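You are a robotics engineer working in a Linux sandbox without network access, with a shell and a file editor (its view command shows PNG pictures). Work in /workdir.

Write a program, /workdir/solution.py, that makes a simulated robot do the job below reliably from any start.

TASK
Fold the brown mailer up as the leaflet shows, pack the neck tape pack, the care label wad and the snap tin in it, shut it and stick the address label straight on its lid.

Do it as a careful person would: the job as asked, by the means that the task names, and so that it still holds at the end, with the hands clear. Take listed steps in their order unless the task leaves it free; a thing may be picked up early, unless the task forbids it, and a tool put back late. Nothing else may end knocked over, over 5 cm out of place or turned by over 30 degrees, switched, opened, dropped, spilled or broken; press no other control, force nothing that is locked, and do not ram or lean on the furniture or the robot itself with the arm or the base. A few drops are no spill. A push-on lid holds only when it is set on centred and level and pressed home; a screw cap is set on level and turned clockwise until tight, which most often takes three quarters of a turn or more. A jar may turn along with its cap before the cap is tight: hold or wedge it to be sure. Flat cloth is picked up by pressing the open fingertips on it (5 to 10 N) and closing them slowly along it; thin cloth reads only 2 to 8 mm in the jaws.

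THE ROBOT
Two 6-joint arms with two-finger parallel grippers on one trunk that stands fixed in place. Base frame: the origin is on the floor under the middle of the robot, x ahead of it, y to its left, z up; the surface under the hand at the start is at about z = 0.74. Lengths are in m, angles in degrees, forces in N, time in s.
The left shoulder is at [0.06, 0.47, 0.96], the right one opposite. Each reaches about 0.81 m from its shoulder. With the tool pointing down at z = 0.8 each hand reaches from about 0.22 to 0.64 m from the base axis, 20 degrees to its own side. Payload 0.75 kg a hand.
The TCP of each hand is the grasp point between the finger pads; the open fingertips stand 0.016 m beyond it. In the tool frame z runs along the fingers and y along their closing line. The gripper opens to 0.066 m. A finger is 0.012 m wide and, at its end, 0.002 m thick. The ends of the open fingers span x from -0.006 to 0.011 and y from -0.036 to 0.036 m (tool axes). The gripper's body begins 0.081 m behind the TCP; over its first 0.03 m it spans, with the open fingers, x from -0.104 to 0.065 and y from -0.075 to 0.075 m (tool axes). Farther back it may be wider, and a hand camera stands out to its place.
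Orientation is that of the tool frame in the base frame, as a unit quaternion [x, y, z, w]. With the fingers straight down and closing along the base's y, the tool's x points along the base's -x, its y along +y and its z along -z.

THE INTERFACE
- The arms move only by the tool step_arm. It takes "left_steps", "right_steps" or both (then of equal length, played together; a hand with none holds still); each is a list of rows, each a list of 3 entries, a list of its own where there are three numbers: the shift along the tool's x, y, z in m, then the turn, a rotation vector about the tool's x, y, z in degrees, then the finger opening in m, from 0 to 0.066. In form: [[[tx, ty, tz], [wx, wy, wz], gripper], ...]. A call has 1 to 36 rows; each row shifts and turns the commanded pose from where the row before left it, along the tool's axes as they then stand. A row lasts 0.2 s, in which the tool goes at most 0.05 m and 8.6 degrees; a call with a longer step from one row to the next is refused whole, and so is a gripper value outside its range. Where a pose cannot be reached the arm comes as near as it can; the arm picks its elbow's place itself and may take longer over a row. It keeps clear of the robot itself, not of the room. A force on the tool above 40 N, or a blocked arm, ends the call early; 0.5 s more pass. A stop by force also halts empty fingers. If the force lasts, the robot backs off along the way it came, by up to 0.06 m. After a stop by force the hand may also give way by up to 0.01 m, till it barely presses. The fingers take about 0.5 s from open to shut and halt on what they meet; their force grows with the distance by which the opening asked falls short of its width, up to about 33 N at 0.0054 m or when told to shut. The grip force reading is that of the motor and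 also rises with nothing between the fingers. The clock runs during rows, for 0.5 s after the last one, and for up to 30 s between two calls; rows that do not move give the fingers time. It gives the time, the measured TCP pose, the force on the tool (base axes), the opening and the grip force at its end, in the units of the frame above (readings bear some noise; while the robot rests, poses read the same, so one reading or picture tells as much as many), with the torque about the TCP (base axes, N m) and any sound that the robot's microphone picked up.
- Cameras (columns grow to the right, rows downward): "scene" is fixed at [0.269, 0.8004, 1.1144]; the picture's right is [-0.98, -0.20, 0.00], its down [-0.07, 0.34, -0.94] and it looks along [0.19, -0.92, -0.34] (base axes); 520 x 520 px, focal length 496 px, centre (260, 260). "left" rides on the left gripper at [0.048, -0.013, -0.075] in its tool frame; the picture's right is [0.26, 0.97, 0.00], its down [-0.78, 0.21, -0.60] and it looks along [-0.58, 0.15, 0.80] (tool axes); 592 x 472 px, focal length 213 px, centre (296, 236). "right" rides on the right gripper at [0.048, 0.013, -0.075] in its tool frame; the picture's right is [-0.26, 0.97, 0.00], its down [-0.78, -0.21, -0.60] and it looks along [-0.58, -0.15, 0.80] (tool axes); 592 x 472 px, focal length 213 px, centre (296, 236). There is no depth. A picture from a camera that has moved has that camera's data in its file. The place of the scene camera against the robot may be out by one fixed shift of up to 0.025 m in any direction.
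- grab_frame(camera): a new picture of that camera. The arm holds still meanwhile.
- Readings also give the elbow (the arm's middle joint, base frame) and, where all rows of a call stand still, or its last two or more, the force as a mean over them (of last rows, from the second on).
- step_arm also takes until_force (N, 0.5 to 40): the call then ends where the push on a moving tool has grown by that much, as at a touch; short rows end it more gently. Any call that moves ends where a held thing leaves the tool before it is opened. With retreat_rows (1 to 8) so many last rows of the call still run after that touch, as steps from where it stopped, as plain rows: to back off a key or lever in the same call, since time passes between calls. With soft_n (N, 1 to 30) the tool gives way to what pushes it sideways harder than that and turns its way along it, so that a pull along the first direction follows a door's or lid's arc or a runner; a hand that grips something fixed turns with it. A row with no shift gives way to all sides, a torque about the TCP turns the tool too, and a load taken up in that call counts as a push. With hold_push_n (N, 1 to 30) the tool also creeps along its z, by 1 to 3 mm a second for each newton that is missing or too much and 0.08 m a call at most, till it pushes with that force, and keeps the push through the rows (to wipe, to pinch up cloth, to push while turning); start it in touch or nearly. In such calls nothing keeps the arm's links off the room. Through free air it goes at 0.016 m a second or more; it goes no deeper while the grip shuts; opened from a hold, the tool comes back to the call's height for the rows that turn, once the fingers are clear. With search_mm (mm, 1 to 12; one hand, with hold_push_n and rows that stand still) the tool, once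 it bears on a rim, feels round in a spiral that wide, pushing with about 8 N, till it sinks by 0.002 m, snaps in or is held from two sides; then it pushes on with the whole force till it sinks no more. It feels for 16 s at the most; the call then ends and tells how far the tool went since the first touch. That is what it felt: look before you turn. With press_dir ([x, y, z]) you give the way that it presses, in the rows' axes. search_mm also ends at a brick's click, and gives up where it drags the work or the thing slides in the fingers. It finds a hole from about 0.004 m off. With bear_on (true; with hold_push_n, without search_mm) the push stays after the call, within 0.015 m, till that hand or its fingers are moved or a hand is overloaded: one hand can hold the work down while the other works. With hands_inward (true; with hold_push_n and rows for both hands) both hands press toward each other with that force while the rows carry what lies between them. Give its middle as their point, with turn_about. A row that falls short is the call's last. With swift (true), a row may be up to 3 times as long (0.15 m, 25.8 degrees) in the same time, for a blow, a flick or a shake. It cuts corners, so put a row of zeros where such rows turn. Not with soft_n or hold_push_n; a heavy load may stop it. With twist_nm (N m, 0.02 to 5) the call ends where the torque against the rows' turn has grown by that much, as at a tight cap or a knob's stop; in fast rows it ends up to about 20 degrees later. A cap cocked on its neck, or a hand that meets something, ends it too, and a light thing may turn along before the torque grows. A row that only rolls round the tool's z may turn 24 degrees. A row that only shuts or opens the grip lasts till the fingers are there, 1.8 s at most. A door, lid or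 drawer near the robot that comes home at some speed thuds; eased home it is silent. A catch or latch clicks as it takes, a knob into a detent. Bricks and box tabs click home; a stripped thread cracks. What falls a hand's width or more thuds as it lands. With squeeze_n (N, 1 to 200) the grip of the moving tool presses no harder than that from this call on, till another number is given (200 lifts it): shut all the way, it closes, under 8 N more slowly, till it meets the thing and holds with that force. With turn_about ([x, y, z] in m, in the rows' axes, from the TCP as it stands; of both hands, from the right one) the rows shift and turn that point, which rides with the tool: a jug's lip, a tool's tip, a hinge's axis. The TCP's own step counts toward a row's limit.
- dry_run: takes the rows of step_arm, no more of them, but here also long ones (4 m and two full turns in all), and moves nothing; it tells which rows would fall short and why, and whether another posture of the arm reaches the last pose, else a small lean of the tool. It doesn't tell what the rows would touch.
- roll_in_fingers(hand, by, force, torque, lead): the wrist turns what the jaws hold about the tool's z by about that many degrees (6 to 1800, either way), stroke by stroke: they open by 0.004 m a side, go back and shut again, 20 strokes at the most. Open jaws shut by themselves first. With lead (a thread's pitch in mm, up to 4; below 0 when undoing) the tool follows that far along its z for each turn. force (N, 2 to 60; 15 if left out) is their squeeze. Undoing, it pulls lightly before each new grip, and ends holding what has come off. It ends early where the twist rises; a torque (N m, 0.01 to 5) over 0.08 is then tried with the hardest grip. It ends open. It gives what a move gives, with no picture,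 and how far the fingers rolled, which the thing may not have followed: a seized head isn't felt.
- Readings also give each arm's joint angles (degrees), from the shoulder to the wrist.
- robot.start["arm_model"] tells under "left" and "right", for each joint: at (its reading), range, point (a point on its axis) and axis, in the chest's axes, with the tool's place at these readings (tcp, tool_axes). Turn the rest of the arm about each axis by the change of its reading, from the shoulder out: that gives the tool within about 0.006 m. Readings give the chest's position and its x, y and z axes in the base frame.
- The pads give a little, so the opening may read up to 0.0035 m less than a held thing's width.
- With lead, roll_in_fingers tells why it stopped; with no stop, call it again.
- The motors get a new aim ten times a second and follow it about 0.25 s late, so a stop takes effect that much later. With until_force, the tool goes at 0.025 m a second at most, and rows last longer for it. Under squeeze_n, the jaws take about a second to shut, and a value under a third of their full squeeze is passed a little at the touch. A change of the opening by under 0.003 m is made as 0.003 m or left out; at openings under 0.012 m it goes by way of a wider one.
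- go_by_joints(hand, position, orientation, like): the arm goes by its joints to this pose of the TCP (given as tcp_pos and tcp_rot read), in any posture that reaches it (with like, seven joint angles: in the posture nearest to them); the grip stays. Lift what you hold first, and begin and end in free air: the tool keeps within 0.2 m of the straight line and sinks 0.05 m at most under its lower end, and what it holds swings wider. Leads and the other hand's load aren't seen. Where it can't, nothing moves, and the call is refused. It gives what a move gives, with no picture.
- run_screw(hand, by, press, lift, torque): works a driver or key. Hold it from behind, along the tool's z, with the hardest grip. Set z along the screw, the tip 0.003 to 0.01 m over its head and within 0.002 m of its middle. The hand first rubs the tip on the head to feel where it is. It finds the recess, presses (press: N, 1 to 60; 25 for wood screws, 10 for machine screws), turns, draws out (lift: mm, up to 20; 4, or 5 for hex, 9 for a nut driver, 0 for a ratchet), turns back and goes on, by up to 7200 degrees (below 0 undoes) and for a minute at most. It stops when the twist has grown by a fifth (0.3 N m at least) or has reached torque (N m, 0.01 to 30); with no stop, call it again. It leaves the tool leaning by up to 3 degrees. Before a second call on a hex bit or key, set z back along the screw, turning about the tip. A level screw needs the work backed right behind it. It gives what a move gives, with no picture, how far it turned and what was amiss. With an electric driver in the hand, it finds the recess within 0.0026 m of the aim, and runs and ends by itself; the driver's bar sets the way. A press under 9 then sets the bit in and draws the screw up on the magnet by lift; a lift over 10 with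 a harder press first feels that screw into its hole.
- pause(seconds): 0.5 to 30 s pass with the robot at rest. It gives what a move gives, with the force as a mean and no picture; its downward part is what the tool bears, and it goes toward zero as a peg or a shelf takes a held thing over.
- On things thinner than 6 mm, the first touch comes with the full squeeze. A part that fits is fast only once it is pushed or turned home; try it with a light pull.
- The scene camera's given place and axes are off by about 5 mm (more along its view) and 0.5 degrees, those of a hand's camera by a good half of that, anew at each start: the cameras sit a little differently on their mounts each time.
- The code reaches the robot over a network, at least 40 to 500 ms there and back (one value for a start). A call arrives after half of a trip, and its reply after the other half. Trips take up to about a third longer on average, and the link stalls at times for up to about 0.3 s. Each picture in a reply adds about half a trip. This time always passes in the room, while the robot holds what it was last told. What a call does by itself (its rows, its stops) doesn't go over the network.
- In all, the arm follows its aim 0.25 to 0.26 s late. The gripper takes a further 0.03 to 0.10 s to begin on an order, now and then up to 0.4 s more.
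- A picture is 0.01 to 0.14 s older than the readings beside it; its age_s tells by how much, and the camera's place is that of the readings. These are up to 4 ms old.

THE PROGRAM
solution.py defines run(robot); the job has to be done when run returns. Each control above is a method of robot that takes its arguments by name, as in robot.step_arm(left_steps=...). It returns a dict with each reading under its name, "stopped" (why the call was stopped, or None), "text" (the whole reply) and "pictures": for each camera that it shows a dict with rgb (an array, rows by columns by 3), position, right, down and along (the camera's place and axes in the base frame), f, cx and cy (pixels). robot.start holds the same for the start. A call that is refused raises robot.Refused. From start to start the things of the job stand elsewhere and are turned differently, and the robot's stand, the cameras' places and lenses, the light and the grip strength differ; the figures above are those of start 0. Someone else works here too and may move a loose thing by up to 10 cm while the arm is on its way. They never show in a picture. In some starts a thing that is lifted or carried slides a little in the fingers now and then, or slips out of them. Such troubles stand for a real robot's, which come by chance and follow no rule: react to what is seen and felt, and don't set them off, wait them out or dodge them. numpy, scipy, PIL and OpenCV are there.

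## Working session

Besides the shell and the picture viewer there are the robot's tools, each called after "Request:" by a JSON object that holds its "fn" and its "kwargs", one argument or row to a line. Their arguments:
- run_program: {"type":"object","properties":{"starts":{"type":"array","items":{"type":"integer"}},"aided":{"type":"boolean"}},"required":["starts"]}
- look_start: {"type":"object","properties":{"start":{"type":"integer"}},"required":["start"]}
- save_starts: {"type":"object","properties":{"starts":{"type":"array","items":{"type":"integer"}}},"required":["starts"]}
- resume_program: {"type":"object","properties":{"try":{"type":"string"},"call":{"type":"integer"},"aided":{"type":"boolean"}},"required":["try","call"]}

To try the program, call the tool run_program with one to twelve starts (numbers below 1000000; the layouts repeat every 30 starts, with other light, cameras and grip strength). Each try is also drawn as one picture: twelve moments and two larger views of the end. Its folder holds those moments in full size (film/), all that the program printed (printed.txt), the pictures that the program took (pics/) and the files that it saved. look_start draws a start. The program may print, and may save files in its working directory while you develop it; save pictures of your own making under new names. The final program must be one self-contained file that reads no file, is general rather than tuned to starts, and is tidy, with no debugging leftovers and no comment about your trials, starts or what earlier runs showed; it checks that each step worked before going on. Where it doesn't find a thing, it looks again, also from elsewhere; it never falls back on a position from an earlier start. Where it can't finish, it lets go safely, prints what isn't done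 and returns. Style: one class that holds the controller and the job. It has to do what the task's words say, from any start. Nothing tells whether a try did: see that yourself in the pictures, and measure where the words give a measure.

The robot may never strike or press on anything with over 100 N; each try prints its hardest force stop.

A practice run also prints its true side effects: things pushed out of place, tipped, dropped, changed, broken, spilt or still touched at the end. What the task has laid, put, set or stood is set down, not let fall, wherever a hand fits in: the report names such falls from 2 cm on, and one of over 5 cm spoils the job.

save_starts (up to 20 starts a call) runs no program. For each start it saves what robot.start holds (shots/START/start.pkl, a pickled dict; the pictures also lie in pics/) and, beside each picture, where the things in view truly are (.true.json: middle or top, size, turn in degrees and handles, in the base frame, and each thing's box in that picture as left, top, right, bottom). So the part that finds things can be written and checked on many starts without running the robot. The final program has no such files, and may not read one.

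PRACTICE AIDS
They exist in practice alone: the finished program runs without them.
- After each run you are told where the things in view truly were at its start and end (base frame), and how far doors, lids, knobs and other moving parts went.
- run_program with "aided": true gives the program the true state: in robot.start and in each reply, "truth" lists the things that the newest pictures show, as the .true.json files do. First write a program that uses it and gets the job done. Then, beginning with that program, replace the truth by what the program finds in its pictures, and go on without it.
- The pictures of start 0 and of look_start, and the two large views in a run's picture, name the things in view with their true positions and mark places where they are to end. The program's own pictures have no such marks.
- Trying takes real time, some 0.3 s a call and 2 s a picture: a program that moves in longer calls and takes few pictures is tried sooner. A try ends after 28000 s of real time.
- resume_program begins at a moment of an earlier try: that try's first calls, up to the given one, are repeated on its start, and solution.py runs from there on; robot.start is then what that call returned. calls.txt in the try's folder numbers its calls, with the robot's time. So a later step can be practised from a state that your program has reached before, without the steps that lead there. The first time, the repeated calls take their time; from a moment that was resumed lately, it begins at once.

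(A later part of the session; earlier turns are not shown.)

```bash
cd /workdir && cat src/e_fold.py
```

```text
    # ---------------------------------------------------------------- small skills

    def stand_by(self, hand):
        self.reach(hand, pose((-20, 190, 170), facing(-75, 42), 66))

    def glance(self, cameras, ranges=None, **options):
        """Looks with these cameras, and updates the mailer's place and the folds that have a range."""
        views = [self.look(camera) for camera in cameras]
        self.scan_folds(views, ranges or {})
        self.fit_mailer(views, list(ranges or {}), **{"radii": (20, 12, 6, 3, 2), **options})
        self.seen(views, ranges)  #D

    def observe(self, ranges=None):
        for hand in HANDS:
            self.stand_by(hand)
        self.glance(HANDS, ranges)

    def wait(self, seconds):
        self.reading = self.robot.pause(seconds=seconds)

    def pinch(self, hand):
        """Shuts the fingers, and tells whether there is card between them."""
        gap = self.grip(hand, 0)
        self.say("pinch", hand, gap)  #D
        return 1.2 < gap < 6

    def hold_floor(self, hand, u=-20, v=25, gap=50):
        return self.press_on(hand, pose((u, v, 0), facing(-90, 22), gap))

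    def drag(self, hand, goal):
        hold = self.hold_floor(hand)
        self.box = np.array(goal, float)
        self.play(hand, hold, speed=0.05, spin=12, free=False, wait=2)
        self.let_up(hand)

    def pry(self, hand, u, edge, hinge, turn, top):
        """Sets the outer fingertip on the table beside a flap, pushes into its edge and swings it up."""
        def at(v, w, inward=0.0, down=0.0, slope=0.0):
            return pose((u, v, w), turn, 40, (0, -inward * cos(slope), -inward * sin(slope) - down), finger=1)

        def arc(angle, inward=7.0, down=0.0, radius=edge - hinge - 1.2):
            return at(hinge + radius * cos(angle), table + radius * sin(angle), inward, down, angle)

        self.reach(hand, at(edge + 7, 45))
        self.glance([hand], radii=(10, 6, 3, 2))
        self.play(hand, at(edge + 5, 7), speed=0.06)
        self.settle(hand)
        self.play(hand, at(edge + 5, 2), at(edge + 5, 2, down=8), speed=0.02, free=False, wait=1)
        tip, axes = self.tip(hand)
        table = 1000 * (tip[2] + SIDE[hand] * axes[2, 1] * 0.02 - TABLE)
        self.play(hand, arc(0, down=8), speed=0.02, free=False, wait=1)
        self.play(hand, arc(0, down=5), arc(0, down=2.5), arc(0), arc(3), *map(arc, np.linspace(10, top, 6)),
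                  speed=0.05, free=False)
        self.play(hand, arc(top - 5, 0, 0, edge - hinge + 20), speed=0.05, free=False)

    def crease(self, hand, press, angle):
        """Bears down on a wall ever harder till it lies at the angle, and gives the crease time to set."""
        depth = self.placed(press(angle), SIDE[hand]).p[2]
        for force in range(8, 28, 2):
            self.play(hand, press(min(angle, 128 + 1.8 * force), force), speed=0.03, free=False, wait=5)
            self.say("crease", force, 1000 * (self.tip(hand)[0][2] - depth), self.force(hand))  #D
            if self.tip(hand)[0][2] < depth + 0.002:
                break
        self.play(hand, press(angle, force / 2), speed=0.03, free=False)
        self.wait(10)

    # ---------------------------------------------------------------- front and back walls

    def lift_wing(self):
        self.press_on("right", pose((165, 30, 0), facing(-55, 33)), 15)
        self.pry("left", 183, 136.3, 81.6, ry(-8) @ facing(-90, 14, -90), 62)
        self.glance(["left"], {"left wing": (0, 45)})
        self.let_up("right")

    def on_lid(self, back, gap=0.0, **angles):
        """The left hand's pinch on the lid's edge, with the back wall at this angle."""
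        return self.riding(self.lid_pinch._replace(gap=gap / 1000), "lid", {"back": back, **angles})

    def take_lid(self):
        """Slips a finger under the lifted wing, raises the lid on it and pinches the lid."""
        def fork(v, angle, lift=2, lean=52):
            return pose((56.6 + 113.4 * cos(angle), v, lift + 113.4 * sin(angle)), facing(-90, lean, 90 + 0.95 * angle),
                        40, finger=-1)

        self.lid_pinch = LID_PINCH
        self.hold_floor("right", -25)
        self.reach("left", fork(160, 0, 50, 40))
        self.play("left", fork(145, 0, 5, 40), speed=0.08)
        self.play("left", fork(108, 0, 5, 40), fork(100, 6, 3, 40), speed=0.05)
        self.play("left", fork(90, 13, lean=44), fork(76, 20), *[fork(64, a) for a in (28, 45, 60, 78)], speed=0.08)
        self.angles.update({"back": 79, "lid": 7, "left wing": 20})
        self.glance(["right"])
        self.play("left", self.on_lid(64, 40), speed=0.05)
        held = self.pinch("left")
        self.angles.update({"back": 64, "lid": 0, "left wing": 4})
        self.let_up("right")
        return held

    def take_front(self):
        """Tips the blank up by its lid, so that the right hand can pinch the front wall."""
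        self.stand_by("right")
        self.play("left", self.on_lid(82), self.on_lid(100), self.on_lid(120, lid=-8), pushing(self.on_lid(138, lid=-18), 0, 0, -5),
                  speed=0.08, wait=5, free=False)
        self.snap("138", "right")  #D
        self.play("left", self.on_lid(120, lid=-8, lift=5), self.on_lid(100, lift=12), self.on_lid(80, lift=20),
                  self.on_lid(60, lift=45), self.on_lid(48, lift=70), self.on_lid(36, lift=90), speed=0.1, wait=2)
        self.angles.update(back=61, floor=25, lift=90)
        self.reach("right", drawn_back(self.on_front(0, 66, slant=15), 0.06))
        views = [self.look(h) for h in HANDS]
        scores = {tilt: self.agreement(views, {**self.angles, "floor": tilt, "back": 36 + tilt}, self.box)
                  for tilt in range(0, 56, 3)}
        tilt = max(scores, key=scores.get)
        self.angles.update(floor=tilt, back=36 + tilt)
        self.fit_mailer(views, ("floor", "back", "lift"), radii=(20, 12, 6, 3, 2))
        self.seen(views, ("floor", "back", "lift"))  #D
        self.lid_pinch = self.on_panel("left", "lid")
        aim = self.on_front(0, 66, slant=10)
        self.play("right", drawn_back(aim, 0.04), aim, speed=0.06)
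        return self.pinch("right")

    def on_front(self, front, gap=0.0, slant=0.0, **angles):
        """The right hand's pinch on the front wall's edge."""
        angles = {**self.angles, **angles}
        aim, steeper = (self.riding(FRONT_PINCH, "front", {**angles, "front": front + more}) for more in (0, slant))
        return Aim(aim.p, steeper.turn, gap / 1000)

    def raise_front(self):
        """Lowers the blank while the front wall comes up, then presses that wall far over with the outer finger."""
        def press(angle, force=0.0):
            spot = self.riding(pose((-102, 40, 0), DOWN), "front", {"front": angle}).p * 1000
            turn = ry(np.interp(angle, (90, 105, 140), (0, 12, -5))) @ facing(-90, 12)
            return pose(spot, turn, 62, (0.25 * force, 0, -force), finger=-1)

        tilt, back = self.angles["floor"], self.angles["back"]
        stages = [(25, 0.85 * tilt, 70), (45, 0.6 * tilt, 38), (65, 0.3 * tilt, 10), (90, 0, -1), (105, 0, -1)]
        self.play_both([self.on_lid(back, floor=t, lift=lift) for _, t, lift in stages],
                       [self.on_front(front, floor=t, lift=lift) for front, t, lift in stages], speed=0.06, free=False)
        self.angles.update(floor=0, lift=0)
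        self.snap("105", "left", "right")  #D
        self.play("right", press(105), speed=0.06, free=False)
        self.play("right", press(115, 2), press(128, 4), press(141, 8), speed=0.04, free=False)
        self.crease("right", press, 161)
        self.snap("front deep", "right", "left")  #D
        self.play("right", *map(press, (140, 120, 100, 85, 75)), speed=0.06)
        self.move({"right": shifted(self.aim["right"], UP * 0.06)})
        self.angles.update({"front": 95, "left front ear": -35, "right front ear": -35})

    def crease_back(self):
        """Presses the back wall far over by the lid, which is left leaning back out of the way."""
        def press(back, force=0.0):
            return pushing(self.on_lid(back, lid=np.interp(back, (80, 100, 130, 165), (0, -7, -36, -62))), 0, 0, -force)

        self.stand_by("right")
        self.play("left", press(80), press(100), press(115, 2), press(130, 5), press(141, 8), speed=0.06, free=False)
        self.crease("left", press, 165)
        self.snap("back deep", "right", "scene")  #D
        self.play("left", *[self.on_lid(b, lid=np.interp(b, (90, 165), (-30, -62)), lift=2) for b in (150, 135, 118, 104, 92)],
                  speed=0.08, free=False)
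        self.grip("left", 40)
        self.move({"left": drawn_back(self.aim["left"], 0.08)})
        self.angles.update({"back": 90, "lid": -32, "left back ear": -35, "right back ear": -35})

    # ---------------------------------------------------------------- ears and side walls

    def fold_ear(self, hand, wall):
        """Pinches an ear, turns it far round and keeps it there, so that it springs back to about square."""
        way, name = (1 if wall == "back" else -1), f"left {wall} ear"

        def hold(angle, gap=0.0, stand=89.0):
            lean = np.interp(angle, (0, 35, 90, 140), (33, 22, 26, 14)) if way > 0 else 0.0
            turn = pointing((-way * cos(lean), -sin(lean), 0), np.array([0.0, way, 0.0]))
            return self.riding(pose((way * 95, 122, 1.5), turn, gap), name, {wall: stand, name: angle})

        flat = hold(0, 44, min(self.angles[wall], 90))
        start = flat._replace(p=hold(self.angles[f"{hand} {wall} ear"], 0, self.angles[wall]).p)
        self.reach(hand, drawn_back(start, 0.05))
        self.play(hand, start, flat, speed=0.08)
        if not self.pinch(hand):
            return False
        self.play(hand, *map(hold, (0, 20, 40, 60, 80, 100, 120, 135, 146)), speed=0.06, free=False)
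        self.wait(10)
        self.snap("ear", OTHER[hand], hand)  #D
        self.play(hand, *map(hold, (130, 110, 90)), pushing(hold(88, stand=92), 0, 0, -4), speed=0.06, free=False, wait=2)
        self.play(hand, hold(88, stand=92), free=False)
        self.grip(hand, 25)
        self.move({hand: drawn_back(self.aim[hand], 0.05)})
        self.angles[f"{hand} {wall} ear"] = 85
        return True

    def fold_ears(self, hand):
        self.stand_by(hand)
        self.press_on(OTHER[hand], pose((0, 165, 0), facing(-30, 8), 50))
        done = all(self.fold_ear(hand, wall) for wall in ("back", "front"))
        self.let_up(OTHER[hand], back=0.09)
        return done

    def raise_side(self, hand):
        """Pries the side flap off the table, pinches its end and carries it up."""
        def fork(v, w):
            return pose((0, v, w), facing(-90, 40, -90), 40, finger=1)

        def carry(outer, curl, gap=0.0):
            aim = pose((0, 207, 1.5), rz(outer / 8) @ facing(-90, 90, -90), gap)
            return self.riding(aim, "left inner", {"left outer": outer, "left top": curl / 2, "left inner": curl / 2})

        self.pry(hand, 0, 224.7, 160, facing(-90, 14, -90), 60)
        self.glance([hand], {f"{hand} inner": (0, 45)})
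        self.play(hand, fork(250, 40), fork(245, 6), speed=0.08)
        self.play(hand, fork(208, 8), fork(200, 20), fork(192, 35), carry(0, 52, 40), speed=0.05)
        if not self.pinch(hand):
            return False
        self.play(hand, *[carry(*stage) for stage in ((15, 45), (30, 38), (45, 30), (60, 22), (75, 14), (85, 8))],
                  speed=0.06, free=False, wait=5)
        self.snap("raised", OTHER[hand])  #D
        self.play(hand, carry(72, 16), carry(58, 24), speed=0.06, free=False)
        self.grip(hand, 50)
        self.move({hand: drawn_back(self.aim[hand], 0.06)})
        self.angles.update({f"{hand} outer": 49, f"{hand} top": 5, f"{hand} inner": 19})
        return True

    @staticmethod
    def leading(v, w, lean, gap=66):
        return pose((-4, v, w), ry(np.interp(lean, (15, 33), (-12, 0))) @ facing(-90, lean, -90), gap, finger=-1)

    def rolling(self, curl, lean, radius=38):
        """The leading finger on the inner panel when that has come so far round, the other finger outside the wall."""
        v, w = 86.3 - radius * sin(curl) + 1.5 * cos(curl), 65.5 + radius * cos(curl) + 1.5 * sin(curl)
        gap = max((95.5 - v) / cos(lean), (94.7 - v) * cos(lean) - (66 - w) * (sin(lean) + 1 / 16))
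        return self.leading(v, w, lean, min(66, gap))

    def start_roll(self, hand):
        """Pushes the raised flap upright and its end over the ears, down between the front and back walls."""
        self.play(hand, *[self.leading(*stage) for stage in ((195, 150, 30), (190, 88, 35), (170, 88, 35))], speed=0.1)
        self.play(hand, *[self.leading(*stage) for stage in ((135, 96, 35), (100, 100, 35), (69, 86, 35), (55, 76, 34))],
                  *[self.rolling(*stage) for stage in ((90, 33), (105, 29), (120, 25))], speed=0.06, free=False)
        self.angles.update({f"{hand} outer": 90, f"{hand} top": 70, f"{hand} inner": 50})

    def lock_side(self, hand):
        """Closes the roll. Leaning outward, the inner finger lifts the tabs over the floor; upright, it drops them."""
        self.clicks = 0
        self.play(hand, self.rolling(135, 15, 48), self.rolling(150, 4, 52), speed=0.04, free=False)
        for lean in (-10, -15, -20):
            self.play(hand, self.rolling(158, lean + 3, 52), self.rolling(170, lean, 49), self.rolling(180, lean, 47),
                      speed=0.01, spin=10, free=False, wait=2)
            self.snap("lifted", OTHER[hand])  #D
            self.play(hand, self.rolling(180, 0, 48), speed=0.01, spin=10, free=False, wait=2)
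            if self.clicks < 2 and self.grip(hand, 0, wait=5, squeeze_n=7) < 13:
                self.play(hand, pushing(self.rolling(180, 0, 54)._replace(gap=0.0), 0, 0, -10), speed=0.01, free=False, wait=2)
                self.play(hand, self.rolling(180, 0, 54)._replace(gap=0.0), free=False, squeeze_n=200)
            if self.clicks:
                self.angles.update({f"{hand} top": 85, f"{hand} inner": 95})
                return True
        return False

    def slide_by_wall(self, hand, goal):
        """With the fingers astride a finished side wall, slides the mailer to a new place."""
        self.grip(hand, 0, squeeze_n=200)
        hold = self.on_panel(hand, "floor")
        self.box = np.array(goal, float)
        self.play(hand, hold, speed=0.06, spin=15, free=False, wait=2)
        self.grip(hand, 30)
        self.move({hand: drawn_back(self.aim[hand], 0.075)})
```

```bash
cd /workdir && cat src/c_see.py
```

```text
    # ---------------------------------------------------------------- the mailer's shape

    def prepare_model(self):
        """Sample points along all panel edges, and a map of which panel covers each place of the blank."""
        self.cover = np.zeros((1000, 1000), np.uint8)
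        points, normals, owners = [], [], []
        outlines = [(i, panel.outline, 1) for i, panel in enumerate(PANELS.values())] + [(0, s, -1) for s in SLOTS]
        for index, outline, way in outlines:
            corners = np.round((outline[:, ::-1] * 2000 + (500, 300)) * 16).astype(np.int32)
            cv2.fillPoly(self.cover, [corners], index + 1 if way > 0 else 0, shift=4)
            way *= np.sign(cv2.contourArea(outline.astype(np.float32), True))
            for a, b in zip(outline, np.roll(outline, -1, 0)):
                length = np.linalg.norm(b - a)
                if length > 0.006:
                    along = (b - a) / length
                    for x in np.linspace(0.002, length - 0.002, int(length / 0.003)):
                        points.append([*(a + along * x), CARD / 2])
                        normals.append([way * along[1], -way * along[0], 0])
                        owners.append(index)
        self.edge = (np.array(points), np.array(normals), np.array(owners))
        cells = np.argwhere(self.cover[::14, ::14]) * 14
        inside = np.c_[(cells - (300, 500)) / 2000, np.full(len(cells), CARD / 2)]
        self.face = (np.vstack([inside, points[::2]]), np.r_[self.cover[tuple(cells.T)] - 1, owners[::2]])

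    @staticmethod
    def folded(angles, box=None):
        """For each panel the rotation and shift that take the flat blank's points to the box frame (or the room)."""
        frames = {}
        for name, panel in PANELS.items():
            if panel.parent is None:
                tilt, heel = ry(angles.get("floor", 0.0)), PANELS["back"].hinge
                shift = heel - tilt @ heel + UP * angles.get("lift", 0.0) / 1000
                frames[name] = (tilt, shift) if box is None else (rz(box[2]) @ tilt, rz(box[2]) @ shift + (*box[:2], TABLE))
                continue
            turn, shift = frames[panel.parent]
            fold = rot(np.array([panel.out[1], -panel.out[0], 0]) * angles.get(name, 0.0))
            frames[name] = (turn @ fold, shift + turn @ (panel.hinge - fold @ panel.hinge))
        return frames

    def depth_of_card(self, frames, eye, rays):
        """How far along each ray the nearest panel lies (inf where there is none), and which it is."""
        nearest, which = np.full(len(rays), np.inf), np.full(len(rays), -1)
        for index, (turn, shift) in enumerate(frames.values()):
            start, way = turn.T @ (eye - shift), rays @ turn
            for height in (0.0, CARD):
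                reach = (height - start[2]) / np.where(abs(way[:, 2]) < 1e-6, 1e-6, way[:, 2])
                cell = np.clip((start[:2] + way[:, :2] * reach[:, None]) * 2000 + (300.5, 500.5), 0, 999).astype(int)
                hit = (self.cover[cell[:, 0], cell[:, 1]] == index + 1) & (reach > 0) & (reach < nearest)
                nearest[hit], which[hit] = reach[hit], index
        return nearest, which

    def to_room(self, point):
        return np.array([*self.box[:2], TABLE]) + rz(self.box[2]) @ np.asarray(point, float)

    def to_box(self, point):
        return (point - np.array([*self.box[:2], TABLE])) @ rz(self.box[2])

    # ---------------------------------------------------------------- pictures

    @staticmethod
    def given_axes(picture):
        return Rotation.from_matrix(np.stack([picture[k] for k in ("right", "down", "along")], 1)).as_matrix()

    def camera_pose(self, view, errors=None):
        hand = view["camera"]
        if hand == "scene":
            return self.scene_pose or (view["position"], self.given_axes(view))
        errors = self.errors[hand] if errors is None else errors
        p, turn = self.true_pose(hand, view["q"], errors)
        place, axes = self.mount[hand]
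        return p + turn @ (place + errors[12:15]), turn @ rot(errors[15:18]) @ axes

    def look(self, camera):
        """A new picture with the camera's true pose and the layers that the fits need."""
        view = dict(self.robot.grab_frame(camera=camera)["pictures"][camera], camera=camera)
        if camera in HANDS:
            place, axes = self.mount[camera]
            turn = self.given_axes(view) @ axes.T
            q = self.solve(camera, view["position"] - turn @ place, turn, self.joints(camera))
            view["q"] = self.joints(camera) if q is None else q
        view["pose"] = self.camera_pose(view)
        return self.with_layers(view)

    @staticmethod
    def with_layers(view):
        rgb = cv2.GaussianBlur(view["rgb"].astype(np.float32), (0, 0), 0.7)
        dark = cv2.morphologyEx((rgb.max(-1) < 60).astype(np.uint8), cv2.MORPH_OPEN, np.ones((7, 7), np.uint8))
        view.update(blue=rgb[..., 2], brown=(rgb[..., 0] - rgb[..., 2]) / (rgb.sum(-1) + 30),
                    dark=cv2.dilate(dark, np.ones((7, 7), np.uint8)))
        grey = np.percentile(view["brown"][view["dark"] == 0], 15) if (view["dark"] == 0).any() else 0.0
        view["card"] = np.clip((view["brown"] - grey - 0.085) / 0.03, -1, 1) * (view["dark"] == 0)
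        return view

    @staticmethod
    def project(view, points, pose=None):
        """Pixels (column, row) and depth of points in the room."""
        eye, axes = pose or view["pose"]
        local = (points - eye) @ axes
        pixels = view["f"] * local[..., :2] / np.maximum(local[..., 2:], 1e-3) + (view["cx"] - 0.5, view["cy"] - 0.5)
        return pixels, local[..., 2]

    @staticmethod
    def rays(view, pixels, pose=None):
        flat = (np.asarray(pixels, float) - (view["cx"] - 0.5, view["cy"] - 0.5)) / view["f"]
        return unit(np.concatenate([flat, np.ones_like(flat[..., :1])], -1) @ (pose or view["pose"])[1].T)

    @staticmethod
    def sample(layer, pixels, order=1):
        return map_coordinates(layer, [pixels[..., 1], pixels[..., 0]], order=order, mode="nearest")

    def in_sight(self, view, pixels, depth, margin=3):
        rows, columns = view["dark"].shape
        return (depth > 0.02) & np.all((pixels > margin) & (pixels < (columns - margin - 1, rows - margin - 1)), -1)

    def place_points(self, frames, points, owners):
        turns, shifts = (np.array(part) for part in zip(*frames.values()))
        return np.einsum("nij,nj->ni", turns[owners], points) + shifts[owners]

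    def match_outline(self, view, frames, radius, pose=None):
        """Finds the card's outline against its background within so many pixels of where the model has it."""
        pose = pose or view["pose"]
        points, normals, owners = self.edge

        def seen(flat):
            return self.project(view, self.place_points(frames, flat, owners), pose)

        pixels, depth = seen(points)
        across = unit(seen(points + np.cross(normals, UP) * 1e-4)[0] - pixels)[:, ::-1] * (-1, 1)
        across *= np.sign(((seen(points + normals * 1e-4)[0] - pixels) * across).sum(1))[:, None]
        points = points + np.sign(((seen(points + UP * 1e-4)[0] - pixels) * across).sum(1))[:, None] * UP * CARD / 2
        pixels, depth = seen(points)
        keep = self.in_sight(view, pixels, depth)
        for gap in (1.2, 3.0):
            beside = self.rays(view, pixels + across * gap, pose)
            keep &= np.isinf(self.depth_of_card(frames, pose[0], beside)[0])
        points, owners, pixels, across = points[keep], owners[keep], pixels[keep], across[keep]
        steps = np.arange(-radius - 3, radius + 3.01, 0.5)
        line = pixels[:, None] + across[:, None] * steps[:, None]
        blue, brown, dark = self.sample(view["blue"], line), self.sample(view["brown"], line), self.sample(view["dark"], line, 0)
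        slope, steps = blue[:, 7:-5] - blue[:, 5:-7], steps[6:-6]
        fading = np.maximum(brown[:, :-12] - brown[:, 12:], brown[:, 2:-10] - brown[:, 8:-4])
        score = slope * (fading > 0.04) * (dark[:, 6:-6] == 0) * (1 - 0.3 * abs(steps) / radius)
        each, best = np.arange(len(score)), score.argmax(1)
        found = (score[each, best] > 4) & (best > 0) & (best < len(steps) - 1)
        best = np.clip(best, 1, len(steps) - 2)
        a, b, c = (slope[each, best + k] for k in (-1, 0, 1))
        offset = steps[best] + 0.5 * np.clip(0.5 * (a - c) / np.minimum(a - 2 * b + c, -1e-6), -1, 1)
        return points[found], owners[found], (pixels + across * offset[:, None])[found], across[found]

    @staticmethod
    def adjust(misfit, x, spread, noise=None, rounds=3, prior=None):
        """Gauss-Newton with a prior; with a noise level the misfits are weighed robustly. Gives x and its information."""
        prior = np.zeros(len(x)) if prior is None else prior
        for _ in range(rounds):
            r = misfit(x)
            slopes = np.stack([(misfit(x + step) - r) / 0.01 for step in np.diag(spread * 0.01)], 1)
            weight = np.ones(len(r)) if noise is None else 1 / (1 + (r / noise) ** 2) / (2 * noise) ** 2
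            information = slopes.T @ (slopes * weight[:, None]) + np.eye(len(x))
            x = x - spread * np.linalg.solve(information, slopes.T @ (weight * r) + (x - prior) / spread)
        return x, information / np.outer(spread, spread)

    def fit_camera(self, view, spread, radii=(16, 12, 8, 5, 3, 2)):
        """The camera's pose as the mailer's outline tells it, with its information, or None."""
        frames, (eye, axes) = self.folded(self.angles, self.box), view["pose"]
        x = np.zeros(6)
        for radius in radii:
            points, owners, pixels, across = self.match_outline(view, frames, radius, (eye + x[:3], rot(x[3:]) @ axes))
            if len(points) < 60:
                return None
            placed = self.place_points(frames, points, owners)

            def misfit(y):
                return ((self.project(view, placed, (eye + y[:3], rot(y[3:]) @ axes))[0] - pixels) * across).sum(1)

            x, information = self.adjust(misfit, x, np.repeat(spread, 3), radius / 4, 4)
        if np.median(abs(misfit(x))) > 0.45:
            return None
        return eye + x[:3], rot(x[3:]) @ axes, information

    def fit_mailer(self, views, names=(), shift=0.004, give=10.0, radii=(10, 6, 3, 2)):
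        """Refines the mailer's place and the named folds from its outline. Returns how well each is known."""
        start = np.r_[self.box, [self.angles[n] for n in names]]
        spread = np.r_[shift, shift, shift * 400, np.full(len(names), give)]
        x = start.copy()

        def frames_at(y):
            return self.folded({**self.angles, **dict(zip(names, y[3:]))}, y[:3])

        for radius in radii:
            matches = [self.match_outline(view, frames_at(x), radius) for view in views]

            def misfit(y):
                frames = frames_at(y)
                return np.concatenate([((self.project(view, self.place_points(frames, points, owners))[0] - pixels)
                                        * across).sum(1) for view, (points, owners, pixels, across) in zip(views, matches)])

            x, information = self.adjust(misfit, x, spread, max(radius / 4, 0.7), prior=start)
        self.box = x[:3]
        self.angles.update(zip(names, x[3:]))
        return np.sqrt(np.diag(np.linalg.inv(information)))

    def silhouette(self, view, frames, names=PANELS):
        """Which pixels these panels cover."""
        eye, axes = view["pose"]
        mask = np.zeros(view["dark"].shape, np.uint8)
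        for name in names:
            turn, shift = frames[name]
            outline = PANELS[name].outline
            local = (np.c_[outline, np.full(len(outline), CARD / 2)] @ turn.T + shift - eye) @ axes
            corners = []
            for a, b in zip(local, np.roll(local, -1, 0)):
                if a[2] > NEAR:
                    corners.append(a)
                if (a[2] > NEAR) != (b[2] > NEAR):
                    corners.append(a + (b - a) * (NEAR - a[2]) / (b[2] - a[2]))
            if corners:
                corners = np.array(corners)
                pixels = view["f"] * corners[:, :2] / corners[:, 2:] + (view["cx"] - 0.5, view["cy"] - 0.5)
                cv2.fillPoly(mask, [np.round(pixels * 4).astype(np.int32)], 1, shift=2)
        return mask

    def agreement(self, views, angles, box):
        """Brown pixels less other pixels under the mailer's silhouette."""
        frames = self.folded(angles, box)
        return sum(float(view["card"][self.silhouette(view, frames) > 0].sum()) for view in views)

    def scan_folds(self, views, ranges, step=5.0):
        """Rough folds from the silhouette: each named fold is tried over its range, twice round."""
        for name, (low, high) in list(ranges.items()) * min(2, len(ranges)):
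            tried = np.arange(low, high + step / 2, step)
            scores = np.array([self.agreement(views, {**self.angles, name: angle}, self.box) for angle in tried])
            self.angles[name] = tried[np.argmax(scores - 3 * abs(tried - self.angles.get(name, 0.0)))]

    # ---------------------------------------------------------------- finding the blank and calibrating on it

    def top_view(self, view, layer, corner, size, cell, height):
        """A layer of the picture as seen from above on a level plane, and where it is in sight."""
        x, y = np.meshgrid(corner[0] + cell * np.arange(size[0]), corner[1] + cell * np.arange(size[1]), indexing="ij")
        pixels, depth = self.project(view, np.stack([x, y, np.full_like(x, height)], -1))
        maps = np.clip(pixels, -10, 2000).astype(np.float32)
        return cv2.remap(layer, maps, None, cv2.INTER_LINEAR), self.in_sight(view, pixels, depth)

    def find_blank(self, views):
        """Rough place of the flat blank: where its shape covers the most brown and the least of the table."""
        corner, cell, evidence = np.array([-0.2, -0.8]), 0.004, np.zeros((320, 400), np.float32)
        for view in views:
            brown, seen = self.top_view(view, view["brown"], corner, evidence.shape, cell, TABLE + CARD)
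            seen &= self.top_view(view, view["dark"], corner, evidence.shape, cell, TABLE + CARD)[0] == 0
            if seen[80:220, 100:300].sum() > 500:
                low, high = np.percentile(brown[80:220, 100:300][seen[80:220, 100:300]], (15, 97))
                evidence += seen * np.clip((brown - (low + high) / 2) / max(high - low, 0.05) * 4, -1, 1)
        best = (-np.inf,)
        for yaw in range(-180, 180, 3):
            shape = np.zeros((161, 161), np.float32)
            for panel in PANELS.values():
                cv2.fillPoly(shape, [np.round((panel.outline @ rz(yaw)[:2, :2].T / cell + 80)[:, ::-1]).astype(np.int32)], 1)
            shape = 2 * shape - cv2.dilate(shape, np.ones((9, 9), np.uint8))
            _, score, _, (column, row) = cv2.minMaxLoc(cv2.matchTemplate(evidence, shape, cv2.TM_CCORR))
            best = max(best, (score / (shape > 0).sum(), *(corner + cell * (np.array([row, column]) + 80)), yaw))
        self.box = np.array(best[1:])
        return best[0] > 0.6

    def sight_on_blank(self, view, spread):
        """Notes with the picture where the camera stood against the blank."""
        fit = self.fit_camera(view, spread)
        if fit is None:
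            return False
        back = np.kron(np.eye(2), rz(-self.box[2]))
        doubt = back @ np.linalg.inv(fit[2]) @ back.T + np.diag([0.0003] * 3 + [0.06] * 3) ** 2
        view["sighting"] = (self.to_box(fit[0]), rz(-self.box[2]) @ fit[1], np.linalg.inv(np.linalg.cholesky(doubt)))
        return True

    def calibrate(self, views):
        """Solves for both arms' errors and the blank's place from the sightings. Returns each one's misfit."""
        n = len(ARM_SPREAD)
        known = {}

        def misfit(x):
            parts = []
            for index, view in enumerate(views):
                errors = x[:n] if view["camera"] == "left" else x[n:2 * n]
                key = (index, errors.tobytes())
                if key not in known:
                    known[key] = self.camera_pose(view, errors)
                eye, axes = known[key]
                place, turn, weight = view["sighting"]
                back = rz(-x[-1])
                skew = np.degrees(cv2.Rodrigues(back @ axes @ turn.T)[0].ravel())
                parts.append(weight @ np.r_[back @ (eye - (*x[-3:-1], TABLE)) - place, skew])
            return np.concatenate(parts)

        x = np.r_[self.errors["left"], self.errors["right"], self.box]
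        spread = np.r_[ARM_SPREAD, ARM_SPREAD, 0.05, 0.05, 10]
        x = self.adjust(misfit, x, spread, rounds=2, prior=np.r_[np.zeros(2 * n), self.box])[0]
        self.errors, self.box = {"left": x[:n], "right": x[n:2 * n]}, x[-3:]
        for h in HANDS:
            p, turn = self.true_pose(h, self.planned[h])
            self.aim[h] = self.aim[h]._replace(p=p + TIP * turn[:, 2], turn=turn)
        return np.linalg.norm(misfit(x).reshape(-1, 6), axis=1)
```

```bash
cd /workdir && for f in dev.py wrap.py mk.sh last.sh mock.py off.py t2.py e34.py e35.py lay.py truth.py; do echo "=== $f"; cat $f; done; ls runs | tail -20; ls shots
```

```text
=== dev.py

import pickle as _pk, time as _time, os as _os
np.set_printoptions(linewidth=220, suppress=True, precision=1)
class Spy:
    strict=True
    def __init__(s, robot):
        s.r=robot; s.start=robot.start; s.Refused=robot.Refused; s.n=0; s.truth={}; s.last=robot.start; s.note(robot.start); s.pics=0; s.job=None
    def note(s, r):
        for t in r.get('truth') or []: s.truth[t['name'].replace('brown mailer ','')]=dict(t,n=s.n)
    def __getattr__(s, name):
        f=getattr(s.r,name)
        def g(**k):
            r=f(**k); s.n+=1; s.note(r); s.last=r
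            if r.get('stopped'):
                say('  STOP',s.n,name,r['stopped'][:110])
                if s.strict and 'left the tool' not in r['stopped']: raise SystemExit
            for line in r['text'].split('\n'):
                if not line.startswith(('time_s','left_','right_','chest','left joints','right joints','taken','stopped','stops so far')): say('  text',s.n,line[:160])
            return r
        return g
_out=open('out.txt','w')
def say(*a):
    import builtins; builtins.print(*a,file=_out,flush=True)
print=say
SHORT={'front wall':'F','back wall':'B','lid':'L','tuck flap':'T','left front ear':'lfe','left back ear':'lbe','right front ear':'rfe','right back ear':'rbe','left outer wall':'lo','left wall top':'lt','left inner wall':'li','right outer wall':'ro','right wall top':'rt','right inner wall':'ri','left lid wing':'lw','right lid wing':'rw'}
LONG={'front wall':'front','back wall':'back','lid':'lid','tuck flap':'tuck','left outer wall':'left outer','left wall top':'left top','left inner wall':'left inner','right outer wall':'right outer','right wall top':'right top','right inner wall':'right inner','left lid wing':'left wing','right lid wing':'right wing'}
class Dev(MailerJob):
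    def __init__(s, robot, state=None):
        s.spy=Spy(robot); s.k=0; s.clicks=0
        if state is None: super().__init__(s.spy)
        else:
            d=_pk.load(open(state,'rb')); s.__dict__.update({k:Aim(*v[1:]) if isinstance(v,tuple) and isinstance(v[0],str) and v[0]=='Aim' else v for k,v in d['d'].items()}); s.aim={h:Aim(*a) for h,a in s.aim.items()}; s.spy.n=d['n']; s.spy.truth=d['truth']; s.robot=s.spy; s.prepare_model(); s.truth_obstacles()
    def mark(s, name):
        d={k:v for k,v in s.__dict__.items() if k not in('robot','spy','cover','edge','face','obstacles','k')}
        d['aim']={h:tuple(a) for h,a in s.aim.items()}
        d={k:('Aim',)+tuple(v) if isinstance(v,Aim) else v for k,v in d.items()}
        d['reading']={k:v for k,v in s.reading.items() if k!='pictures'}
        _pk.dump(dict(d=d,n=s.spy.n,truth=s.spy.truth),open(f'{name}.pkl','wb')); say('MARK',name,'call',s.spy.n,'t',s.reading['time_s'])
    def tell(s, tag=''):
        T=s.spy.truth; m=T.get('brown mailer'); o=''
        if m: o+=f"box {m['centre']} {m['yaw']+90:.0f} t{m['tilt']} "
        o+=' '.join(f"{SHORT[k]}={t['now']:.0f}"+('' if t['n']==s.spy.n else '?') for k,t in sorted(T.items(),key=lambda kv:list(SHORT).index(kv[0]) if kv[0] in SHORT else 0) if k in SHORT and abs(t['now'])>0.7)
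        say(f'[{s.spy.n}]',tag,o,'|',' '.join(f"{h[0]}{s.to_box(s.tip(h)[0])*1000} F{np.round(s.force(h)).astype(int)}" for h in HANDS if s.tip(h)[0][2]<0.96))
    def snap(s, tag, *cams):
        n0=s.spy.n; vs=[s.look(c) for c in cams or ('scene',)]; s.keep(vs,tag)
        for t in s.spy.truth.values():
            if t['n']>n0: t['n']=s.spy.n
        s.tell(tag); return vs
    def true_angles(s):
        for k,t in s.spy.truth.items():
            if k in SHORT: s.angles[LONG.get(k,k)]=t['now']
    def force(s,h): return np.array(s.reading[f'{h}_wrist_force'])
    def say(s,*a): say('   ',*a)
    def seen(s,views,names=()):
        s.keep(views,'see'); n0=s.spy.n-len(views)
        for t in s.spy.truth.values():
            if t['n']>n0: t['n']=s.spy.n
        s.tell('see'); say('      fit',s.box*(1000,1000,1),{k:round(float(s.angles[k]),1) for k in names or ()})
        _pk.dump(([{k:v for k,v in w.items() if k not in('blue','brown','dark','card')} for w in views],s.box,dict(s.angles),dict(s.spy.truth)),open(f'view{s.spy.n}.pkl','wb'))
    def keep(s,views,tag):
        for v in views:
            s.k+=1; im=v['rgb'] if v['camera']=='scene' else v['rgb'][::-1,::-1]
            im=np.ascontiguousarray(im[...,::-1]); cv2.putText(im,f'{s.k} {tag} {s.spy.n}',(6,18),0,0.6,(0,255,255),2); cv2.imwrite(f's{s.k:03d}.png',im)
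    def truth_obstacles(s):
        pts=[]
        for c,yaw,size in (((0.416,-0.287),-94,(120,118,75)),((0.355,-0.283),-94,(89,44,76)),((0.481,0.392),134,(110,190,26))):
            p=block((-size[0]/2,size[0]/2),(-size[1]/2,size[1]/2),(-size[2],0),8); pts.append(p@rz(yaw).T+(*c,TABLE))
        for z in np.arange(0,0.27,0.01): pts.append(np.c_[np.full(40,0.67+z*0.55),np.linspace(-0.2,0.2,40),np.full(40,TABLE+z)])
        s.obstacles=cKDTree(np.vstack(pts))
=== wrap.py
_run=run
def run(robot):
    import traceback
    try: _run(robot)
    except SystemExit: say('EXIT')
    except Exception as e: say('ERROR',repr(e)[:200],' > '.join(f'{f.name}:{f.lineno}' for f in traceback.extract_tb(e.__traceback__)[1:]))
=== mk.sh
#!/bin/bash
cd /workdir; cat $(LC_ALL=C ls src/*.py) dev.py $1 wrap.py > solution.py; python3 -c "import ast;ast.parse(open('solution.py').read())"
=== last.sh
#!/bin/bash
cd /workdir; D=$(ls -d runs/*/ | sort | tail -1); echo $D; cat $D/out.txt | cut -c1-260
ls $D/s[0-9]*.png >/dev/null 2>&1 && python3 - "$D" "${1:-4}" "${2:-0.8}" <<'P'
import sys,glob
from mont import mont
mont(sorted(glob.glob(sys.argv[1]+'s[0-9]*.png')),'dbg/a.png',int(sys.argv[2]),float(sys.argv[3]),rot=False)
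P
=== mock.py
"""runs an experiment's motions without the robot: python3 mock.py eN.py"""
import sys,numpy as np
from off import load
g,_=load()
from scipy.spatial.transform import Rotation
from scipy.spatial import cKDTree
Dev=g['Dev']; Job=g['MailerJob']
SRC=g['SRC'].split('\n')
def where(st):
    st=[f for f in st if f.filename==sys.argv[1] or f.filename=='sol' and f.name not in('play','play_both','reach','travel','move','rows_to')]
    return '>'.join(f.name if f.filename=='sol' else str(f.lineno) for f in st)+(' `'+SRC[st[-1].lineno-1].strip()[:60]+'`' if st[-1].filename=='sol' else '')
class Mock(Dev):
    def __init__(s,robot,state=None):
        class R: start={}; Refused=Exception
        super().__init__(R(),state); s.robot=s; s.log=[]
    def step_arm(s,**k): return dict(s.reading,stopped=None,left_finger_gap=0.003,right_finger_gap=0.003)
    def pause(s,**k): return s.reading
    def joints(s,h): return s.planned[h]
    def rows_to(s,hand,aims):
        try: out=Job.rows_to(s,hand,aims)
        except g['Setback']:
            for a in aims:
                if s.joints_for(hand,a.p,a.turn) is None: print('  UNREACHABLE',hand,s.to_box(a.p)*1000,s.solve(hand,a.p-0.016*a.turn[:,2],a.turn)); break
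            raise
        s.log+=[(hand,a) for a in aims]; return out
    def move(s,paths,**k):
        s.log=[]; Job.move(s,paths,**k)
        import traceback; ln=where(traceback.extract_stack())
        for h in paths:
            A=[a for hh,a in s.log if hh==h]; H=np.vstack([s.hull(a) for a in A[::2]])
            q=np.array([s.joints_for(h,a.p,a.turn) for a in A[::2]]); R=g['RANGES']
            m=np.c_[np.minimum(q-R[:,0],R[:,1]-q),q[:,2]-25,q[:,4]-8].min(0)
            pl=np.maximum(H[:,0]-0.184,H[:,2]-0.86).min()*1000; ob=s.obstacles.query(H)[0].min()*1000; low=(H[:,2].min()-0.74)*1000
            ot=cKDTree(s.hull(s.aim[g['OTHER'][h]])).query(H)[0].min()*1000
            C=s.card_points(s.angles,s.box); Bd=np.vstack([a.p+g['GRIPPER_BODY']@a.turn.T for a in A[::2]]); dd,ii=cKDTree(C).query(Bd); nm=list(g['PANELS'])[s.face[1][ii[dd.argmin()]]]
            w=[f'{n}={v:.0f}' for n,v,lim in ((f'ease(j{m.argmin()})',m.min(),8),('plinth',pl,8),('obst',ob,15),('low',low,8),('other',ot,25),(nm,dd.min()*1000,15)) if v<lim]
            if w: print('  line',ln,h,*w)
        return True
    def look(s,c): return None
    def snap(s,*a): return []
    def tell(s,*a): pass
    def mark(s,*a): pass
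    def fit_mailer(s,*a,**k): return np.zeros(9)
    def scan_folds(s,*a,**k): pass
    def seen(s,*a): pass
    def agreement(s,v,angles,box): return -abs(angles.get('floor',0)-24)
g['Dev']=Mock; g['say']=lambda *a:None
exec(compile(open(sys.argv[1]).read(),sys.argv[1],'exec'),g)
try: g['run'](None); print('mock ok')
except g['Setback'] as e:
    import traceback; print('FAILED line',where(traceback.extract_tb(e.__traceback__)),e)
=== off.py
import glob,pickle,numpy as np,os
os.makedirs('/tmp/off',exist_ok=True)
def load(state='/workdir/runs/010_start5/cal.pkl'):
    g={}
    src=''.join(open(f).read() for f in sorted(glob.glob('/workdir/src/*.py'))+['/workdir/dev.py']); g['SRC']=src
    src=src.replace("open('moves.pkl'","open('/tmp/off/moves.pkl'").replace("open('out.txt','w')","__import__('sys').stdout")
    exec(compile(src,'sol','exec'),g)
    class R: start={}; Refused=Exception
    return g,g['Dev'](R(),state)


def check(g,j,tag,aims,angles={}):
    from scipy.spatial.distance import cdist
    C=j.card_points(angles,j.box); names=list(g['PANELS']); P={}; o=tag+': '
    for h,a in aims.items():
        pts=j.hull(a); P[h]=pts; d=cdist(pts,C).min(0)
        near=sorted(((d[j.face[1]==i].min(),n) for i,n in enumerate(names)))[:3]
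        q=j.joints_for(h,a.p,a.turn)
        o+=f"{h[0]} q={None if q is None else np.round(q).astype(int)} ease={j.comfort(h,a):.0f} low={1000*(pts[:,2].min()-0.74):.0f} "+' '.join(f'{k}:{v*1000:.0f}' for v,k in near if v<0.02)+' | '
    if len(P)==2: o+=f"hands {1000*cdist(*P.values()).min():.0f}"
    print(o)
def show(b,n=5):
    print(len(b))
    for x in b[:n]: print('   ',round(x[1]*1000),round(x[2]),np.array(x[3])*1000,x[4:7])
=== t2.py
from off import load
import numpy as np, itertools
from scipy.spatial import cKDTree
g,_=load(); globals().update({k:g[k] for k in ('pose','facing','FINGER','UP','CARD','shifted','Aim','SIDE','drawn_back')})
class R: start={}; Refused=Exception
j=g['Dev'](R(),'/workdir/runs/064_start5/left.pkl'); j.box=np.array([0.33,0.08,0]); j.obstacles=cKDTree([[9,9,9]])
base=dict(j.angles); base.update({'lid':-28,'back':88,'front':89,'left outer':90,'left top':85,'left inner':95,'left wing':14,'right front ear':88,'right back ear':88})
C=[]
for o,t,i in ((0,0,0),(50,5,15),(90,0,0),(90,15,15),(90,30,30),(90,45,45),(90,60,60),(90,80,60)):
    P=j.card_points({**base,'right outer':o,'right top':t,'right inner':i}); C.append(P[P[:,2]>0.008])
C=cKDTree(np.vstack(C))
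A=[j.leading(*s) for s in ((135, 96, 35), (100, 100, 35), (69, 86, 35), (55, 76, 34))]+[j.rolling(*s) for s in ((90,33),(105,29),(120,25))]
A+=[j.riding(pose((0, 207, 1.5), g['rz'](85 / 8) @ facing(-90, 90, -90), 0), "left inner", {"left outer": 85, "left top": 4, "left inner": 4})]
O=cKDTree(np.vstack([j.hull(a,FINGER) for a in A])*(1,-1,1))
res=[]
for u,v,h,l,r,gap in itertools.product((-15,-5,5,15),(25,35,45,55),(0,-15,-30,-45,-60,-75,-90),(5,10,15,20,26),(0,30,60,90,-30,-60,-90),(0,)):
    a=pose((u,v,0),facing(h,l,r),gap); a=shifted(a,UP*(CARD-j.hull(a,FINGER)[:,2].min()))
    H=np.vstack([j.hull(drawn_back(a,d)) for d in (0,0.03,0.06)])
    c=C.query(H)[0].min()*1000
    if c<8: continue
    o=O.query(H)[0].min()*1000
    e=min(j.comfort(hd,j.placed(a,SIDE[hd],np.array([0.33,y*SIDE[hd],yaw]))) for hd in ('left',) for y in (-0.1,0.02,0.17) for yaw in (-15,15))
    res.append((min(c,o/2,e*2),c,o,e,u,v,h,l,r))
for r in sorted(res)[::-1][:15]: print(np.round(r))
=== e34.py
def run(robot):
    j=Dev(robot,'/workdir/runs/058_start5/deep.pkl'); L,R='left','right'
    j.move({R: shifted(j.aim[R], UP * 0.06)}); j.angles.update({'front':95,'left front ear':-35,'right front ear':-35})
    j.crease_back()
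    W={'front':(70,110),'back':(60,110),'lid':(-60,0)}
    j.observe({**W,**{f'{h} {w} ear':(-60,10) for h in HANDS for w in('front','back')}}); j.mark('walls')
    assert j.fold_ears('left'); j.observe({**W,'left front ear':(40,110),'left back ear':(40,110)}); j.mark('lears')
    assert j.fold_ears('right'); j.observe({**W,'right front ear':(40,110),'right back ear':(40,110)}); j.mark('ears')
    j.press_on('right',pose((8,44,0),facing(-20,8),24))
    if not j.raise_side('left'): return
    j.snap('rest','left','right'); j.mark('side')
    j.start_roll(L); j.angles.update({'left outer':90,'left top':25,'left inner':95}); j.snap('120',R,L); j.mark('r120')
    j.let_up(R,back=0.09); j.stand_by(R)
    for st in ((135,20),(150,14),(160,9),(170,4),(180,0)):
        j.play(L,j.rolling(*st),speed=0.03,free=False,wait=1); j.snap(str(st),R)
    j.mark('r180')
    say(j.grip(L,0,squeeze_n=5,wait=6)); j.snap('shut',R); j.mark('shut')
    a=j.rolling(180,0)._replace(gap=0.0)
    for f in (4,8,12):
        j.play(L,pushing(shifted(a,-UP*f/2000),0,0,-f),speed=0.02,free=False,wait=3); j.snap(f'down{f}',R)
    j.mark('down')
=== e35.py
def run(robot):
    j=Dev(robot,'/workdir/runs/061_start5/r120.pkl'); L,R='left','right'
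    j.let_up(R,back=0.09); j.stand_by(R)
    say(j.lock_side(L)); j.snap('locked',R)
    j.slide_by_wall(L,(0.325,0.15,0)); j.observe(); j.mark('left')
    top=pose((0,90,66),facing(-90,20),0)
    j.reach(L,drawn_back(top,0.04)); j.play(L,top,speed=0.04)
    for f in (6,14):
        j.play(L,pushing(top,0,0,-f),speed=0.02,free=False,wait=2); j.snap(f'top{f}',L,R)
    j.let_up(L); j.snap('after',L,R)
    hold=j.press_on(L,pose((8,44,0),facing(-20,8),24))
    if not j.raise_side(R): return
    j.snap('rest',L,R); j.mark('side')
    j.start_roll(R); j.snap('120',R,L); j.mark('r120')
    a=[j.on_panel(h,'floor') for h in HANDS]; j.box=np.array([0.33,0.02,0]); j.play_both([a[0]],[a[1]],speed=0.05,free=False,wait=2); j.snap('moved',R,L)
    j.let_up(L,back=0.09); j.stand_by(L)
    say(j.lock_side(R)); j.snap('locked',L); j.mark('locked')
    j.slide_by_wall(R,(0.33,0.02,0)); j.observe({'lid':(-50,0)}); j.mark('right')
=== lay.py
import json,glob,numpy as np,cv2
exec(open('src/a_head.py').read().split('class MailerJob')[0])
def things(s):
    T={}
    for f in glob.glob(f'shots/{s}/pics/*.true.json'):
        d=json.load(open(f))
        for t in (d if isinstance(d,list) else d.get('things',d.get('truth',[]))): T[t['name']]=t
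    return T
if __name__=='__main__':
  ims=[];names=set()
  for s in range(20):
    T=things(s); names|=set(T)
    im=np.full((330,480,3),255,np.uint8)
    def px(p): p=np.asarray(p); return np.round(np.stack([240-p[...,1]*400,330-(p[...,0]-0.05)*400],-1)).astype(np.int32)
    m=T['brown mailer']
    for P in PANELS.values(): cv2.polylines(im,[px(P.outline@rz(m['yaw']+90)[:2,:2].T+m['centre'][:2])],True,(40,100,160))
    for n,t in T.items():
        if n.startswith('brown') or 'size' not in t: continue
        c=np.array([[1,1],[1,-1],[-1,-1],[-1,1]])*np.array(t['size'][:2])/2
        cv2.polylines(im,[px(c@rz(t.get('yaw',0))[:2,:2].T+t['centre'][:2])],True,(0,0,0))
    cv2.line(im,tuple(px([0.15,1])),tuple(px([0.15,-1])),(0,0,255))
    for y in(.47,-.47): cv2.circle(im,tuple(px([0.06,y])),240,(0,200,0))
    cv2.putText(im,f"{s} {m['centre'][:2]} {m['yaw']+90:.0f}",(5,15),0,0.5,(0,0,0))
    ims.append(im)
  print([n for n in names if not n.startswith('brown')])
  cv2.imwrite('dbg/a.png',np.vstack([np.hstack(ims[i:i+4]) for i in range(0,20,4)]))
=== truth.py
import json,glob,sys
def load(s):
    T={}
    for f in glob.glob(f'shots/{s}/pics/*.true.json'):
        for t in json.load(open(f))['things']: T[t['name']]=t
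    return T
if __name__=='__main__':
    for s in sys.argv[1:]:
        T=load(s)
        print('--',s, len(T))
        for n,t in T.items():
            if 'moves' not in t: print('  ',n,t.get('centre',t.get('top')),t['size'],t['yaw'])
045_start5
046_start5
047_start5
048_start5
049_start5
050_start5
051_start5
052_start5
053_start5
054_start5
055_start5
056_start5
057_start5
058_start5
059_start5
060_start5
061_start5
062_start5
063_start5
064_start5
0
1
10
11
12
13
14
15
16
17
18
19
2
3
4
5
6
7
8
9
```

View /workdir/start0/pics/000_scene.png

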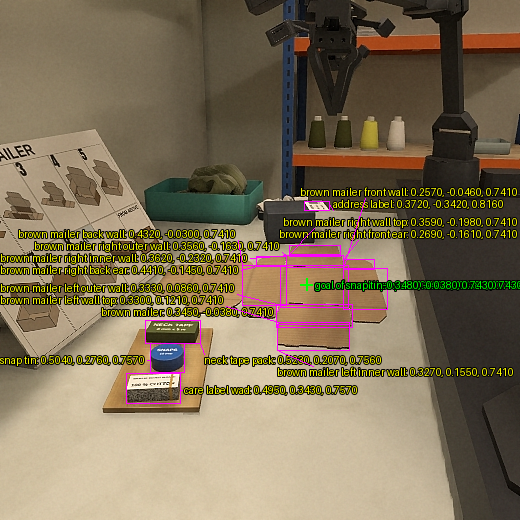

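```bash
cd /workdir && cat runs/064_start5/out.txt | cut -c1-240 && python3 lay.py && python3 truth.py 5
```

```text
  STOP 240 step_arm stopped in row 15 (left hand): the held thing left the tool; the commanded pose is now the measured one
[242] lifted box [0.327, 0.038, 0.743] 2 t1 F=89 B=88 L=-28 lfe=90 lbe=89? rfe=86 rbe=87 lo=90 lt=69 li=106 lw=15 | l[-3.5 92.3 23.2] F[0 1 2] r[ -20.5 -189.8  172.6] F[1 2 1]
  STOP 243 step_arm stopped in row 3 (left hand): the held thing left the tool; the commanded pose is now the measured one
  text 246 heard: click, click
True
[248] locked box [0.334, 0.032, 0.749] 1 t1 F=89 B=88 L=-28 lfe=90 lbe=90 rfe=86 rbe=87? lo=90 lt=80 li=100 lw=15 | l[ 2.5 87.3 20.4] F[ 0  2 -5] r[ -20.9 -190.1  172. ] F[0 0 0]
[256] see box [0.329, 0.145, 0.741] 0 t0 F=89? B=88? L=-27? lfe=90 lbe=90? rfe=86 rbe=87 lo=90 lt=80 li=99 lw=15 | l[-23.1 193.6 174.4] F[ 6 -2 -2] r[ -30.  -183.8  162.7] F[-3 -7  2]
      fit [331.1 145.5   0.3] {}
MARK left call 256 t 512.3
[261] top6 box [0.329, 0.145, 0.741] 0 t0 F=89 B=88 L=-27 lfe=90 lbe=90 rfe=86 rbe=87? lo=90 lt=80 li=99 lw=15 | l[ 0.9 88.5 68.3] F[ 3 -1 18] r[ -29.3 -182.1  163.8] F[-2 -5  1]
[264] top14 box [0.329, 0.145, 0.742] 0 t0 F=89 B=88 L=-27 lfe=90 lbe=90 rfe=86 rbe=87? lo=90 lt=80 li=99 lw=15 | l[ 1.3 88.8 68.5] F[ 2  0 28] r[ -29.3 -182.   163.4] F[-2 -4  1]
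[268] after box [0.328, 0.146, 0.742] 0 t0 F=89 B=88 L=-27 lfe=90 lbe=90 rfe=86 rbe=87? lo=90 lt=80 li=99 lw=15 | l[  0.1 111.6 130.2] F[ 0  0 -5] r[ -28.8 -181.5  163.7] F[-1 -3  0]
[274] see box [0.328, 0.152, 0.741] -1 t0 F=89 B=88 L=-29 lfe=90 lbe=90? rfe=85 rbe=87 lo=90 lt=80 li=99 lw=15? | l[ 7.7 39.7  4.6] F[3 0 7] r[   2.9 -216.6   47.3] F[-6 -8  2]
      fit [330.4 152.2  -1.2] {}
[283] see box [0.327, 0.158, 0.741] -2 t0 F=89 B=88 L=-29 lfe=90 lbe=90 rfe=85? rbe=87 lo=90 lt=80 li=99 rt=8 ri=4 lw=15? | l[ 6.6 35.1  4.7] F[ 1  1 10] r[   3.6 -196.6   74.7] F[ 5  9 -4]
      fit [329.7 158.1  -1.9] {'right inner': 13.8}
    pinch right 2.9
[288] raised box [0.326, 0.154, 0.741] -2 t0 F=89 B=88 L=-29? lfe=90 lbe=90 rfe=89? rbe=87? lo=90 lt=80 li=99 ro=85? rt=7 ri=3 lw=15? | l[ 5.6 34.   4.6] F[ 0  0 10] r[  0.2 -97.8 113.5] F[ -7 -18  -2]
[293] rest box [0.326, 0.154, 0.741] -2 t0 F=89 B=88 L=-29 lfe=90 lbe=90 rfe=89? rbe=87? lo=90 lt=80 li=99 ro=85? rt=11 ri=8 lw=15? | l[ 5.6 34.   4.6] F[ 0  0 10] r[  -8.3 -143.7  162.6] F[ 0 -1 -5]
MARK side call 293 t 565.4
  STOP 295 step_arm stopped in row 13 (right hand): the force on the tool passed its limit at 43 N (the readings are from after th
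EXIT
['label feeder', 'neck tape pack', 'address label', 'trim board', 'care label wad', 'snap tin']
-- 5 16
   brown mailer [0.35, 0.013, 0.741] [0.186, 0.113, 0.003] -90.0
   neck tape pack [0.432, 0.344, 0.756] [0.07, 0.036, 0.017] 131.0
   brown mailer inside [0.354, 0.013, 0.743] [0.142, 0.086] -90.0
   care label wad [0.531, 0.441, 0.757] [0.058, 0.028, 0.018] 138.0
   snap tin [0.48, 0.397, 0.757] [0.043, 0.043, 0.018] 134.0
   address label [0.355, -0.283, 0.816] [0.089, 0.044, 0.0] -94.0
   trim board [0.481, 0.392, 0.744] [0.11, 0.19, 0.008] 134.0
```

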